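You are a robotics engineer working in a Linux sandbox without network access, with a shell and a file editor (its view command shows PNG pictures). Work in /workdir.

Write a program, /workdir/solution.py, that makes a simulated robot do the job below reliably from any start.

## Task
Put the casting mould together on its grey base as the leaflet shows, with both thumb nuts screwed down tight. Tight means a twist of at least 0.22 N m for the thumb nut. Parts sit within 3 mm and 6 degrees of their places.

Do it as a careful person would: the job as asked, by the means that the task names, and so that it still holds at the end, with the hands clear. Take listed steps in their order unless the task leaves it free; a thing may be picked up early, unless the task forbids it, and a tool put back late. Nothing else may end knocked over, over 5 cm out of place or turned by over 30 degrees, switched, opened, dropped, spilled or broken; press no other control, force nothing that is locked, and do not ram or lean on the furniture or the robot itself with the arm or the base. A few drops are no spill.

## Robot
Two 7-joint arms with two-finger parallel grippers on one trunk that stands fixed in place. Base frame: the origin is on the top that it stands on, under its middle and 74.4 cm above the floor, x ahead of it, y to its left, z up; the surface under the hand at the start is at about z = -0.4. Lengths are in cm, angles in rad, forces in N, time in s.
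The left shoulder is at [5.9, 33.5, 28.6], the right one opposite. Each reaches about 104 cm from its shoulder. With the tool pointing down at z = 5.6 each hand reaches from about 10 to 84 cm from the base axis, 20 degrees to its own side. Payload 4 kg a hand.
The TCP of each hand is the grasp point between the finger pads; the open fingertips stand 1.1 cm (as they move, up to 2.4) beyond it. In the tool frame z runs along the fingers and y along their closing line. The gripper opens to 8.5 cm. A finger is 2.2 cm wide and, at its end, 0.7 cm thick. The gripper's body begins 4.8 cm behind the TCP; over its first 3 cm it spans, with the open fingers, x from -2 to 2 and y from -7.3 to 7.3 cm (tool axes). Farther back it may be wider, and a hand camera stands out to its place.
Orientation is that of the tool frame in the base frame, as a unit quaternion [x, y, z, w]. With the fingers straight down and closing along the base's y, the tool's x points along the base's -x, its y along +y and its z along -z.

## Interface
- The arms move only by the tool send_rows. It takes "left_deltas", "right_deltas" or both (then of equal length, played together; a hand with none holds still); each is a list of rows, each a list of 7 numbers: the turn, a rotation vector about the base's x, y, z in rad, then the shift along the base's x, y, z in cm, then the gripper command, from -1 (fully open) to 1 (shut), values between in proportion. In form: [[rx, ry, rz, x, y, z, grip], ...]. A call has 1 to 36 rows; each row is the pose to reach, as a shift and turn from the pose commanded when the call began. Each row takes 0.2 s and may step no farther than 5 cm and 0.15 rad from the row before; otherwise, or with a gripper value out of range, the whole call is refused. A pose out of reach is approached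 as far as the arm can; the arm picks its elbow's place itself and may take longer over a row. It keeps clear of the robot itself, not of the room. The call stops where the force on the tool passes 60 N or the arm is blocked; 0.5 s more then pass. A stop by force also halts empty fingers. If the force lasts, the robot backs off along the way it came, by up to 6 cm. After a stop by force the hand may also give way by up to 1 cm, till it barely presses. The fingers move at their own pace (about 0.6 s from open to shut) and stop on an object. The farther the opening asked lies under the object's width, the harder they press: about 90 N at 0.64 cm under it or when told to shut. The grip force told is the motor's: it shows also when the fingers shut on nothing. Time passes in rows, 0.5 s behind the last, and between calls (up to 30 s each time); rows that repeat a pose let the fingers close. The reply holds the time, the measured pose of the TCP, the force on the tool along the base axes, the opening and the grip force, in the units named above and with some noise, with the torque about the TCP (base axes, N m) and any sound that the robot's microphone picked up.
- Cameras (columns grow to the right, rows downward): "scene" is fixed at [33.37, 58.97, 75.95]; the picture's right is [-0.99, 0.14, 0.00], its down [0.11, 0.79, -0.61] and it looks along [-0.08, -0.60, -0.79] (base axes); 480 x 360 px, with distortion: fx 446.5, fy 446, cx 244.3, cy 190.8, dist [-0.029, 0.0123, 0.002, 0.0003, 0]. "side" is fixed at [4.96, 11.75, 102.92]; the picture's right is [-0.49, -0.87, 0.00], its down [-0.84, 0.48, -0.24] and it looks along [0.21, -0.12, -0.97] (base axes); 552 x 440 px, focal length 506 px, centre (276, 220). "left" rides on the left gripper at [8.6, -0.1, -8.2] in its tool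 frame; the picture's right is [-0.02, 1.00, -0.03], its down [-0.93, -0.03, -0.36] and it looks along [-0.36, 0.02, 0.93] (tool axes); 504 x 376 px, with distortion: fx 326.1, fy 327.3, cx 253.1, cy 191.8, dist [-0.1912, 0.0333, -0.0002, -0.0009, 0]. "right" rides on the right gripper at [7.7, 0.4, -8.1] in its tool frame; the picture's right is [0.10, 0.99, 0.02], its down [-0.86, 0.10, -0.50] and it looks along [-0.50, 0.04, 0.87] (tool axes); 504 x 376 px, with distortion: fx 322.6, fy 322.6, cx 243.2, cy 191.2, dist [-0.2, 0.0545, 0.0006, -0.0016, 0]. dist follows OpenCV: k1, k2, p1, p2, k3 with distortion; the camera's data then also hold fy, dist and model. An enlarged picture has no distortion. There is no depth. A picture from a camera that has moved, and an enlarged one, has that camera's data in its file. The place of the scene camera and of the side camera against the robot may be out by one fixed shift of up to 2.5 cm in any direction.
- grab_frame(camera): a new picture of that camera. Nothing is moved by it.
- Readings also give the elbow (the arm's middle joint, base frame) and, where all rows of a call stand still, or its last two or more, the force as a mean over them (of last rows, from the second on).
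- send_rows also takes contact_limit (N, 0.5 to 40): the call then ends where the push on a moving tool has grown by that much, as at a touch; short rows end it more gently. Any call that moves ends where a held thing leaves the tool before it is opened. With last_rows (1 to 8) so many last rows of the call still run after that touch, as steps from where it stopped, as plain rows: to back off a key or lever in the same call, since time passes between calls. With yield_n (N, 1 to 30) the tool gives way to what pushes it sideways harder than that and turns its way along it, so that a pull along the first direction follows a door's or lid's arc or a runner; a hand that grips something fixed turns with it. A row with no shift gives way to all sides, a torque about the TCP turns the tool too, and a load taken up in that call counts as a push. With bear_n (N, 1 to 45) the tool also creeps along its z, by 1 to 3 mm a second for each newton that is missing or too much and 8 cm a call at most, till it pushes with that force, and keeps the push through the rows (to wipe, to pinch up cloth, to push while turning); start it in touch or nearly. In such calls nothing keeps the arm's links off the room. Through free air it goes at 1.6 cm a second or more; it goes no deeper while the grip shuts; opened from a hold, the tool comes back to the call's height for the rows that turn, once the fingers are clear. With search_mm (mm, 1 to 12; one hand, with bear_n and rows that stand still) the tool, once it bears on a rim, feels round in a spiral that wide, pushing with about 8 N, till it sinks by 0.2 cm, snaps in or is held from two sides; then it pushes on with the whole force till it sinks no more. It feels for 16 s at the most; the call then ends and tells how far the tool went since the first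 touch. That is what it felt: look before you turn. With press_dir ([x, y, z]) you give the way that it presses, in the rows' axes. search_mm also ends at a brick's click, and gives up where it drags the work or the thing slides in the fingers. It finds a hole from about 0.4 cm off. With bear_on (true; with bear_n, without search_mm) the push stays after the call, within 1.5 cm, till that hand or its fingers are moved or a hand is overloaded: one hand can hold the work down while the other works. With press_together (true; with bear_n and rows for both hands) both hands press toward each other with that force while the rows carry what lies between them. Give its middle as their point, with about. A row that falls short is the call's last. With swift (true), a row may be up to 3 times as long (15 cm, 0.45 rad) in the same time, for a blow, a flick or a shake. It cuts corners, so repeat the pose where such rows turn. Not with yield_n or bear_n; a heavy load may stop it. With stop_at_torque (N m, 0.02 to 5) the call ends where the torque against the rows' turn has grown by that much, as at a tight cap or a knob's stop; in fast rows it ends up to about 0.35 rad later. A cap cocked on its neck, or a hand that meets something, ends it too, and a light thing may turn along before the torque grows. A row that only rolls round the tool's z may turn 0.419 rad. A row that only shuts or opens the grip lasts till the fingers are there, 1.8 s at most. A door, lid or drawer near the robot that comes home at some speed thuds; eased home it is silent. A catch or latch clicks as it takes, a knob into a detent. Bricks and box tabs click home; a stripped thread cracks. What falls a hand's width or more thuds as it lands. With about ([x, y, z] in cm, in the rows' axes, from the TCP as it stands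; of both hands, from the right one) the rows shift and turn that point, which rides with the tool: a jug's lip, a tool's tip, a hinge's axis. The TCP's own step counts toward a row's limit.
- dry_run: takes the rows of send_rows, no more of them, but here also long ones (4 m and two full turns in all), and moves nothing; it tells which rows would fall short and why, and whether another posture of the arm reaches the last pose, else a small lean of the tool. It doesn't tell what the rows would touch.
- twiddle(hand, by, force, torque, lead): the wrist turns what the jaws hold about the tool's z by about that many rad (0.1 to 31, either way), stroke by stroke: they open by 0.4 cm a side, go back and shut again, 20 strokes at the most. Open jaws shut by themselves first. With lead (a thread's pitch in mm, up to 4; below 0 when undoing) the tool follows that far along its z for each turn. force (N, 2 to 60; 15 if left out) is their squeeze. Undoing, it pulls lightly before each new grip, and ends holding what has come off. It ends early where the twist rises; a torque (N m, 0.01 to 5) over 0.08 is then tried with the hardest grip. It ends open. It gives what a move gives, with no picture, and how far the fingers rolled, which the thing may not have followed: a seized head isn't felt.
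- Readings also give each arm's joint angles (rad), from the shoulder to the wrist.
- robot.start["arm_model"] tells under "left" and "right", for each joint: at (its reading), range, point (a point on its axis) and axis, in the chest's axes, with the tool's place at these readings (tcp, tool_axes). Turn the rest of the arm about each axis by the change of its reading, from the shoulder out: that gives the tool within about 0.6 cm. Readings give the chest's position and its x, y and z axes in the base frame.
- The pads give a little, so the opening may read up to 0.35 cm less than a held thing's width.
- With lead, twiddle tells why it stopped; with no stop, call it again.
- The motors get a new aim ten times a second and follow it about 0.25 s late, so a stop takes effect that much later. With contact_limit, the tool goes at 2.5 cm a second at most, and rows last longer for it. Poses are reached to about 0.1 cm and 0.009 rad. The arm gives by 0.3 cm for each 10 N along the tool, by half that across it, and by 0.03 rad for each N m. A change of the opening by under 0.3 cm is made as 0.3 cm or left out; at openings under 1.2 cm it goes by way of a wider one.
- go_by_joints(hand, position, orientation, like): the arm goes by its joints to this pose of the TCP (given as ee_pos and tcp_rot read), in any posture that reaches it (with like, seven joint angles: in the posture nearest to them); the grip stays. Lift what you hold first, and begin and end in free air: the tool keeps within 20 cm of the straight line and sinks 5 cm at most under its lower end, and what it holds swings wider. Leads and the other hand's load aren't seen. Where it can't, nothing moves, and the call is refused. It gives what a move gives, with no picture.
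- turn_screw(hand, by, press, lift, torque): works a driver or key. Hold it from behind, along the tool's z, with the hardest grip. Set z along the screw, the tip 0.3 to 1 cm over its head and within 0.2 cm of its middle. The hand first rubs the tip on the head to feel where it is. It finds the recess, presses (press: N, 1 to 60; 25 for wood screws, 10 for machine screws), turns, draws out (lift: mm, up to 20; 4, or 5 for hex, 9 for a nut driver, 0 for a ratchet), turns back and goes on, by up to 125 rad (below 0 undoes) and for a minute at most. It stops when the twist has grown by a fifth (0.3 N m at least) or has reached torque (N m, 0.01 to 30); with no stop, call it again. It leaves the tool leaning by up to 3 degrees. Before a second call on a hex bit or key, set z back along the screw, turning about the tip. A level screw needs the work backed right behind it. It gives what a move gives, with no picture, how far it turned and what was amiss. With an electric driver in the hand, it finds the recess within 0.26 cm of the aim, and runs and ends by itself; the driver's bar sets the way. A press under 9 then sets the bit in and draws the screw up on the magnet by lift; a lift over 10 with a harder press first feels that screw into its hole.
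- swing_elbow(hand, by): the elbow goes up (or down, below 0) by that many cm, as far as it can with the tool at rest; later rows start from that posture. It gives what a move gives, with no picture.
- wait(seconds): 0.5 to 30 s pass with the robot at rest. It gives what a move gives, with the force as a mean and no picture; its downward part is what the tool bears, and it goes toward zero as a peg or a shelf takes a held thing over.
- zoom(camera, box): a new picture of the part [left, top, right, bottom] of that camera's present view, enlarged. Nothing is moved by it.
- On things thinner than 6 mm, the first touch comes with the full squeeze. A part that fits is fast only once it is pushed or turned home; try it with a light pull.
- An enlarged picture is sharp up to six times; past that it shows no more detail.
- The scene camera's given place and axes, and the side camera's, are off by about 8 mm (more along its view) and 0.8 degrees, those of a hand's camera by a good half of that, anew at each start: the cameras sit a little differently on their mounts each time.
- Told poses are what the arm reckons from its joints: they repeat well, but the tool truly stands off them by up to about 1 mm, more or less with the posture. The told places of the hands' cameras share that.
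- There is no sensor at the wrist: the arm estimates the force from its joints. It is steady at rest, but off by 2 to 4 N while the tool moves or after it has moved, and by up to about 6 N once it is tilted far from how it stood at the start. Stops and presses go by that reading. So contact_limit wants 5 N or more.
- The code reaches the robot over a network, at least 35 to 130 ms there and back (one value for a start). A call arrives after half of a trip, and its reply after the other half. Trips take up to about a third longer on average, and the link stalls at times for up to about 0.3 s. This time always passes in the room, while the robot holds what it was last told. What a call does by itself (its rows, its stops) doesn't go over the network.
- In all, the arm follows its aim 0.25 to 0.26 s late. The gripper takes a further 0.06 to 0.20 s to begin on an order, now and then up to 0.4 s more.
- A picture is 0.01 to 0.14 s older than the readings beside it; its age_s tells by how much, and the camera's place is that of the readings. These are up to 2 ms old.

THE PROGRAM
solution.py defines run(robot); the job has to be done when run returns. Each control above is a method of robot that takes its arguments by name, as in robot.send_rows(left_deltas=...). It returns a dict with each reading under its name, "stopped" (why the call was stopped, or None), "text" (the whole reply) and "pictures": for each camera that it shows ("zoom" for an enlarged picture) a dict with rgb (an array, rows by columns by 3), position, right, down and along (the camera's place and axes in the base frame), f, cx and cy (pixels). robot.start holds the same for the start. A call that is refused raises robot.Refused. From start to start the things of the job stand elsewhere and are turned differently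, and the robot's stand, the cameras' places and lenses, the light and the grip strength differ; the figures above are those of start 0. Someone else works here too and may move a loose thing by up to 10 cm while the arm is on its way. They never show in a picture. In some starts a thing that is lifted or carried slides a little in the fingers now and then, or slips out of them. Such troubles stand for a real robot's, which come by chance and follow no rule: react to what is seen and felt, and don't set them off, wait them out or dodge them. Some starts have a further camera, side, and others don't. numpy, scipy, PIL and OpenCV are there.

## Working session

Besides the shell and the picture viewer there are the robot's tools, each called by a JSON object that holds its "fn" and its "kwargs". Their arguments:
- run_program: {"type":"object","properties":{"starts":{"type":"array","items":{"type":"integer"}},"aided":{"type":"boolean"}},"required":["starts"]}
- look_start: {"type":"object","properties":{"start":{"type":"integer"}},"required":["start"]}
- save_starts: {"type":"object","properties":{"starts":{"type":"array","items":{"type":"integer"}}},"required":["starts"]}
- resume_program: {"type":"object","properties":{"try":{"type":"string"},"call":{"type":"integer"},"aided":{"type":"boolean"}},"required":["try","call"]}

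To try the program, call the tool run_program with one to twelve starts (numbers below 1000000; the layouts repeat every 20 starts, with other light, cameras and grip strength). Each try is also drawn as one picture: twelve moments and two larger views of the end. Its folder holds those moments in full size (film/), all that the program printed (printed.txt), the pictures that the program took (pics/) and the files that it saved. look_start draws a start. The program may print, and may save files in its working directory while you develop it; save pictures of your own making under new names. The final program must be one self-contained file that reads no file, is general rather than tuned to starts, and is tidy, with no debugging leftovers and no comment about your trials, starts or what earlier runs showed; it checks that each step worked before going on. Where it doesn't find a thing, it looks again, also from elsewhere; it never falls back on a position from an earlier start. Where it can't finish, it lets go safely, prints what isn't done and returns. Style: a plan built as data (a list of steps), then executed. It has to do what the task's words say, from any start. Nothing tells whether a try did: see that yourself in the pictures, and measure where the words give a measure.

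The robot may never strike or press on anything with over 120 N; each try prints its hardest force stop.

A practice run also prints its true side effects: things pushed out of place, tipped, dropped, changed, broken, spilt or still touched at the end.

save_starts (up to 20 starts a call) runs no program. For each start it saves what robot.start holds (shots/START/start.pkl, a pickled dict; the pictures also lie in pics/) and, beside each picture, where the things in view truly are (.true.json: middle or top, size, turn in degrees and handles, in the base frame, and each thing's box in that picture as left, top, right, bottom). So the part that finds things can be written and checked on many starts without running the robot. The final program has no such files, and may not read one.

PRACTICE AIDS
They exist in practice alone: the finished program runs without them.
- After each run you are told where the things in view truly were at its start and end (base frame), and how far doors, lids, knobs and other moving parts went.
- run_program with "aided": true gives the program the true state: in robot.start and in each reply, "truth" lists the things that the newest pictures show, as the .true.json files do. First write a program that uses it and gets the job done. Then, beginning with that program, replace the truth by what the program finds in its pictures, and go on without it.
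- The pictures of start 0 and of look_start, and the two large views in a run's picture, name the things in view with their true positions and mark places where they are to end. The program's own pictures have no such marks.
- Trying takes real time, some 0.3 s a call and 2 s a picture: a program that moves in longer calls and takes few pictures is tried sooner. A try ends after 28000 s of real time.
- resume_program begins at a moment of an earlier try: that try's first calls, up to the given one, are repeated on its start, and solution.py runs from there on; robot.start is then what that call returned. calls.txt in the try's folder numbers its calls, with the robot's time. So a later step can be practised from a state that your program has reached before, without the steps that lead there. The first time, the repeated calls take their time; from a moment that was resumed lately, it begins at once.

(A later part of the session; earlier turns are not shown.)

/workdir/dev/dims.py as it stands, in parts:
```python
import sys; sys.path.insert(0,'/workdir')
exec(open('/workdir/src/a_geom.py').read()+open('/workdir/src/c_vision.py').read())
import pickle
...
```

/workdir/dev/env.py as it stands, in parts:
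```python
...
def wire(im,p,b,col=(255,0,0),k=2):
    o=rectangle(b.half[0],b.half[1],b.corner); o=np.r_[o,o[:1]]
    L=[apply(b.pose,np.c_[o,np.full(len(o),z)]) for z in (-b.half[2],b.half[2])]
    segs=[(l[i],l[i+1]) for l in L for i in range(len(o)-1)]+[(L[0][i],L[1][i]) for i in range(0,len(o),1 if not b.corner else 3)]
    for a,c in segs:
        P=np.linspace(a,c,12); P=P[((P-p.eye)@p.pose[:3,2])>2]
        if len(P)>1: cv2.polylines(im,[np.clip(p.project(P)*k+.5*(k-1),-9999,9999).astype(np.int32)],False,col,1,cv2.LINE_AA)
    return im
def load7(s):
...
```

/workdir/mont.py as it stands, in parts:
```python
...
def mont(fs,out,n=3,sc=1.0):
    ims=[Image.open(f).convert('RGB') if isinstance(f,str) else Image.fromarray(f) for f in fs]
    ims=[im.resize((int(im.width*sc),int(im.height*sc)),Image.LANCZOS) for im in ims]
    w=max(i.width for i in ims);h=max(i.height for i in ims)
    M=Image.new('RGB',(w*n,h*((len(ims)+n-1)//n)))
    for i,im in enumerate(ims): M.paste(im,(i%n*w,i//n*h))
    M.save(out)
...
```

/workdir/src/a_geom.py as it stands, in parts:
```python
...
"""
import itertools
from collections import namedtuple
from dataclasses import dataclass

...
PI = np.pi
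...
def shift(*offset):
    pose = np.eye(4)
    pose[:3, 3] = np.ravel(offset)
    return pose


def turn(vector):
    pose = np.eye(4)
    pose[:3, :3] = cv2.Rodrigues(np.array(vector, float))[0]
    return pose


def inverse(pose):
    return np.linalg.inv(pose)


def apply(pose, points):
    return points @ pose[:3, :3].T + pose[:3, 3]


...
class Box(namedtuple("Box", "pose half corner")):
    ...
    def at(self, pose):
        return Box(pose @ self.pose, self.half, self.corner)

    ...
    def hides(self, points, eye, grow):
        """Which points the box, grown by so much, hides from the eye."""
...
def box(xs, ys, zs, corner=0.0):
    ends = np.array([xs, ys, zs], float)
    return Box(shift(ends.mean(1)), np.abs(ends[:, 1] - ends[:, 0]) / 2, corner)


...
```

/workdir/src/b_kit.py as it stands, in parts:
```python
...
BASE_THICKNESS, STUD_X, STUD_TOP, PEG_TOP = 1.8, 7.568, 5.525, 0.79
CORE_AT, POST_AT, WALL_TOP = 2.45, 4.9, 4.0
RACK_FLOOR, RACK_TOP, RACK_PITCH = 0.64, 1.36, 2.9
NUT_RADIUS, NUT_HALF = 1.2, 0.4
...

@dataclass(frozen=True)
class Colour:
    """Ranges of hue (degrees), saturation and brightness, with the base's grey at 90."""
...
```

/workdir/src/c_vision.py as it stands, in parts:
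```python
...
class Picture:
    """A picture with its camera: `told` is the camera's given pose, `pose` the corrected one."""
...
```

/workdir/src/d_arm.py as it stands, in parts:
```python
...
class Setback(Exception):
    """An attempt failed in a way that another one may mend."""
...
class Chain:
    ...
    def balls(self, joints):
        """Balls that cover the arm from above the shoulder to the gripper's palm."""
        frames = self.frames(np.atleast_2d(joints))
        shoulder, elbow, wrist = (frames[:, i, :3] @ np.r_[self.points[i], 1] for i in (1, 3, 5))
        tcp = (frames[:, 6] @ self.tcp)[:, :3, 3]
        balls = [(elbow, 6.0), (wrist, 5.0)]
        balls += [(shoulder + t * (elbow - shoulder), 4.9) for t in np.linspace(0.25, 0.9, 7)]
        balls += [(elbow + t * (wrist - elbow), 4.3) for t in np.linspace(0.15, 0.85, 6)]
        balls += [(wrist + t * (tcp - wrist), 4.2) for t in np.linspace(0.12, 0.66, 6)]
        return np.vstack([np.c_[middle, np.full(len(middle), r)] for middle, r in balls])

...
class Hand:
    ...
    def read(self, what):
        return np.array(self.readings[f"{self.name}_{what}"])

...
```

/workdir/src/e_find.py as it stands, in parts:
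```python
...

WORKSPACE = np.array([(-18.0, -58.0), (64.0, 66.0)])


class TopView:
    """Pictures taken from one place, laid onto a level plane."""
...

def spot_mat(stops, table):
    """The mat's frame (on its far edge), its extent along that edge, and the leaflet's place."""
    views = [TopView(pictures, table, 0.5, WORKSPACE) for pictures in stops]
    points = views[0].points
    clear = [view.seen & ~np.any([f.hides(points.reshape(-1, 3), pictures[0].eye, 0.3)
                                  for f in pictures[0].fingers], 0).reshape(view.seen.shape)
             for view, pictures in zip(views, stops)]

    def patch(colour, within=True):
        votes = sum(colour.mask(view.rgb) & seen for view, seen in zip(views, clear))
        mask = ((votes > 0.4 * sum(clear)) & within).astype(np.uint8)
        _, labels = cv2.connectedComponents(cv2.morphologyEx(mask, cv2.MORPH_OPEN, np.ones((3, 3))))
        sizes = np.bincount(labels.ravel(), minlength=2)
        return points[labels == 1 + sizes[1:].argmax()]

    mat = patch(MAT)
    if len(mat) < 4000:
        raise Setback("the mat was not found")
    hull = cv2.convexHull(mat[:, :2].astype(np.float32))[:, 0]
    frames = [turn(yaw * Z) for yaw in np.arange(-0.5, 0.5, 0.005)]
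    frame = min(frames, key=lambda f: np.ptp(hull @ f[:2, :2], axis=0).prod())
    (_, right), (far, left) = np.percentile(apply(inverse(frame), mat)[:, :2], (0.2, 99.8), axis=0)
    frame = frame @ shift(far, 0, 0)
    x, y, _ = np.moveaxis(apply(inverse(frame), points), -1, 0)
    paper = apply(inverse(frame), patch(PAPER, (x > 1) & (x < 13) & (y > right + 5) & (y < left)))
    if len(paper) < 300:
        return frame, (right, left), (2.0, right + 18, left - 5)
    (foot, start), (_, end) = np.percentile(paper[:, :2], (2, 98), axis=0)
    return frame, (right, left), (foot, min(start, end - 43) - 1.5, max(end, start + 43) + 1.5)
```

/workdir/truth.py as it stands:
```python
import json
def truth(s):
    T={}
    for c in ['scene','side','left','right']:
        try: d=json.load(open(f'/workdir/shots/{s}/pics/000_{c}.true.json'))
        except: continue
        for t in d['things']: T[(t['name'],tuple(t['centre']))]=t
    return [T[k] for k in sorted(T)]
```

View /workdir/v/a.png

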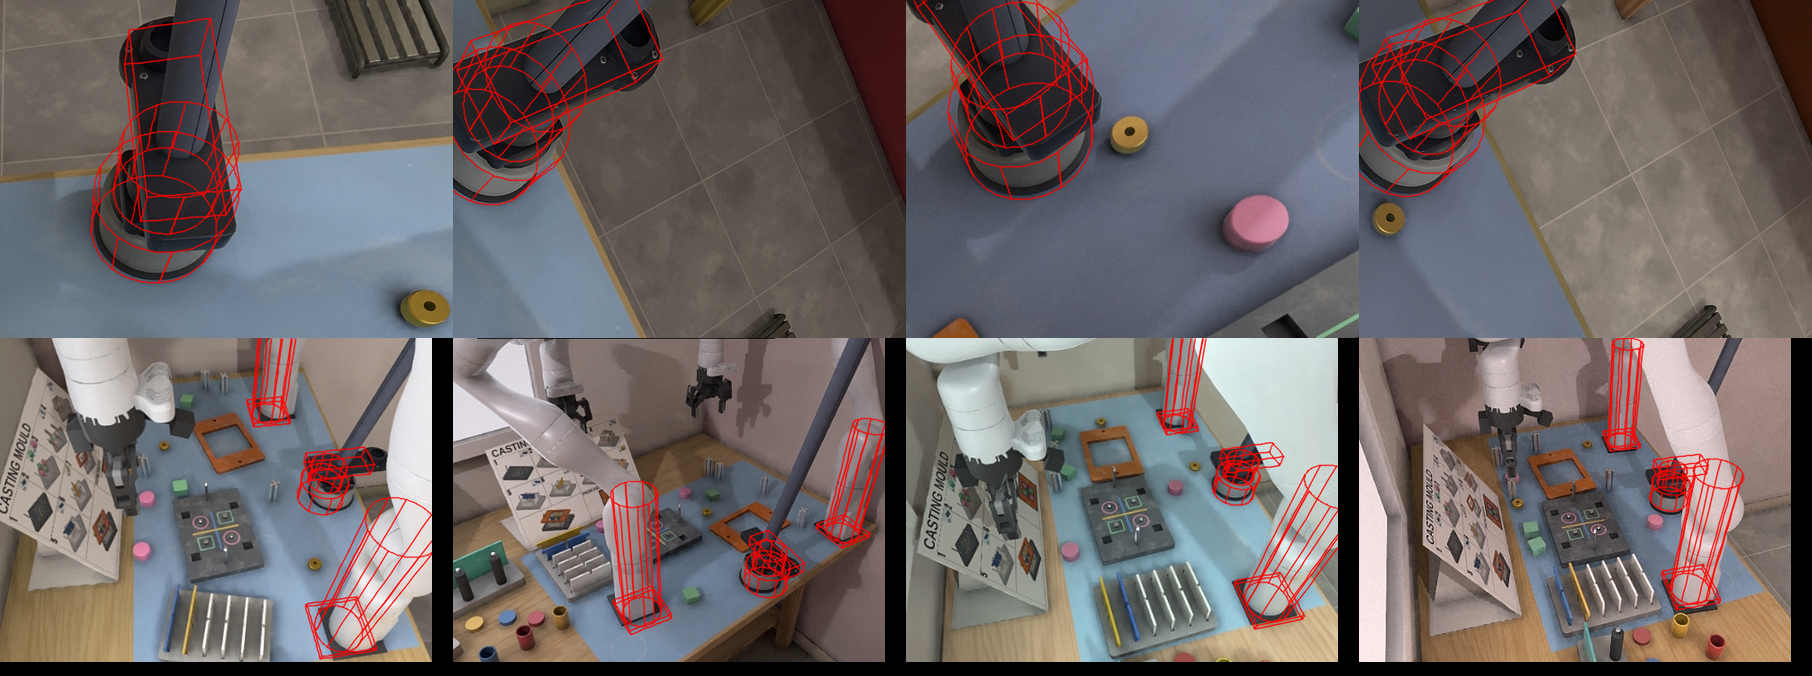

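```bash
cd /workdir && python3 - <<'E'
import re
p='src/a_geom.py'; s=open(p).read()
s=s.replace("import itertools\n","import itertools\nimport time\n"); open(p,'w').write(s)

p='src/b_kit.py'; s=open(p).read()
i=s.index('@dataclass(frozen=True)\nclass Kind')
s=s[:i]+'''Pinch = namedtuple("Pinch", "pose width")


def pinches(points, width, count):
    """Places to grip a part, with the fingers pointing down it and closing in `count` directions."""
    return [Pinch(shift(point) @ turn(2 * PI * i / count * Z) @ turn(PI * Y), width)
            for point in points for i in range(count)]


@dataclass(frozen=True, eq=False)
class Kind:
    """A sort of part."""
    name: str
    model: object
    colour: Colour
    turns: int          # in how many turns about its z it looks the same; 0 for all
    pinches: list
    entry: float        # how far it slides into its seat
    plate: bool = False


MAT = Colour((165, 260), (0.08, 1))
ROUND_CORE = Kind("round core", round_core_model, Colour((315, 358), (0.22, 0.6)), 0,
                  pinches([(0, 0, 0.25)], 3.17, 1), PEG_TOP)
SQUARE_CORE = Kind("square core", square_core_model, Colour((85, 165), (0.12, 0.6)), 4,
                   pinches([(0, 0, 0.25)], 2.91, 1), PEG_TOP)
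POST = Kind("corner post", post_model, Colour(saturation=(0, 0.35), brightness=70), 4,
            pinches([(0, 0, 1.5)], 1.6, 1), 1.0)
WALL = Kind("mould wall", wall_model, Colour(saturation=(0, 0.17), brightness=135), 2,
            pinches([(0, 0, 1.05)], 0.4, 1), WALL_TOP, True)
BLUE_DIVIDER = Kind("blue divider", blue_divider_model, Colour((200, 240), (0.34, 1)), 2,
                    pinches([(0, 0, 1.1)], 0.4, 1), WALL_TOP, True)
YELLOW_DIVIDER = Kind("yellow divider", yellow_divider_model, Colour((34, 62), (0.38, 1), 120), 2,
                      pinches([(2.0, 0, 1.1)], 0.4, 2), WALL_TOP, True)
COLLAR = Kind("pouring collar", collar_model, Colour((8, 35), (0.42, 1)), 2,
              pinches([(0, 5.225, 0)], 1.28, 2), STUD_TOP - WALL_TOP)
NUT = Kind("thumb nut", nut_model, Colour((28, 62), (0.4, 1)), 0,
           pinches([(0, 0, 0)], 2 * NUT_RADIUS, 1), STUD_TOP - COLLAR_TOP)
KINDS = (COLLAR, WALL, BLUE_DIVIDER, YELLOW_DIVIDER, ROUND_CORE, SQUARE_CORE, NUT, POST)
'''
s=s.replace("CORE_AT, POST_AT, WALL_TOP = 2.45, 4.9, 4.0","CORE_AT, POST_AT, WALL_TOP, COLLAR_TOP = 2.45, 4.9, 4.0, 4.8")
open(p,'w').write(s)

p='src/d_arm.py'; s=open(p).read()
s=s.replace("np.linspace(0.25, 0.9, 7)","np.linspace(0.4, 0.9, 6)")
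open(p,'w').write(s)

p='src/e_find.py'; s=open(p).read()
i=s.index('def spot_mat')
s=s[:i]+'''def spot_mat(stops, table):
    """The mat's frame (on its far edge), its extent along that edge, and the leaflet's place."""
    views = [TopView(pictures, table, 0.5, WORKSPACE) for pictures in stops]
    points = views[0].points
    clear = [view.seen & ~np.any([f.hides(points.reshape(-1, 3), pictures[0].eye, 0.3)
                                  for f in pictures[0].fingers], 0).reshape(view.seen.shape)
             for view, pictures in zip(views, stops)]
    votes = sum(MAT.mask(view.rgb) & seen for view, seen in zip(views, clear))
    mask = cv2.morphologyEx((votes > 0.4 * sum(clear)).astype(np.uint8), cv2.MORPH_OPEN, np.ones((3, 3)))
    _, labels = cv2.connectedComponents(mask)
    mat = points[labels == 1 + np.bincount(labels.ravel(), minlength=2)[1:].argmax()]
    if len(mat) < 4000:
        raise Setback("the mat was not found")
    hull = cv2.convexHull(mat[:, :2].astype(np.float32))[:, 0]
    frames = [turn(yaw * Z) for yaw in np.arange(-0.5, 0.5, 0.005)]
    frame = min(frames, key=lambda f: np.ptp(hull @ f[:2, :2], axis=0).prod())
    (_, right), (far, left) = np.percentile(apply(inverse(frame), mat)[:, :2], (0.2, 99.8), axis=0)
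    frame = frame @ shift(far, 0, table)

    x, y, _ = np.concatenate([apply(inverse(frame), points[seen]) for seen in clear]).T
    red, _, blue = np.concatenate([view.rgb[seen] for view, seen in zip(views, clear)]).T
    paleness, beyond = blue / (red + 1), (x > 0.7) & (x < 13) & (y > right) & (y < left)
    paper = np.sign(paleness - np.mean(np.percentile(paleness[beyond], (25, 85)))) * beyond
    middle, foot = max(itertools.product(np.arange(right, left), np.arange(1, 9, 0.5)),
                       key=lambda place: paper[(abs(y - place[0]) < LEAFLET / 2) & (x > place[1])].sum())
    return frame, (right, left), (foot, middle)
'''
s=s.replace("WORKSPACE = np.array([(-18.0, -58.0), (64.0, 66.0)])","WORKSPACE = np.array([(-18.0, -58.0), (64.0, 66.0)])\nLEAFLET = 43.0")
open(p,'w').write(s)
E
cd dev; python3 - <<'E'
from env import *
ims=[]
for s in (0,3,7,10,11,15):
    B,k,H,stops,st=load7(s); t=time.time()
    fr,e,(foot,mid)=spot_mat(stops,B[2,3]-1.8*k); print(s,foot,mid,time.time()-t)
    b=box((0,14),(-22,22),(0,31)).at(fr@shift(foot,mid,0)@turn(.5*Y))
    w=box((-70,25),(e[0]-3.5,e[0]-3.6),(0,30)).at(fr); n=box((-16,4),(e[1]+1.5,e[1]+25),(0,11)).at(fr); f=box((24,24.1),(-60,60),(0,30)).at(fr)
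    for c in ('scene','side'):
        p=Picture(st['pictures'][c]); im=p.rgb.astype(np.uint8); wire(im,p,b,k=1); wire(im,p,w,(0,255,0),1); wire(im,p,n,(0,0,255),1); wire(im,p,f,(0,255,0),1); ims.append(im)
mont(ims,'../v/a.png',4,.8)
E
```

```text
0 2.5 -5.5 0.4383697509765625
3 3.0 17.53492624559655 0.427945613861084
7 4.5 3.035356012039159 0.42130470275878906
10 3.5 16.95089002126504 0.42519211769104004
11 5.5 19.499999999999986 0.431896448135376
15 1.0 27.656562908448237 0.4182562828063965
```

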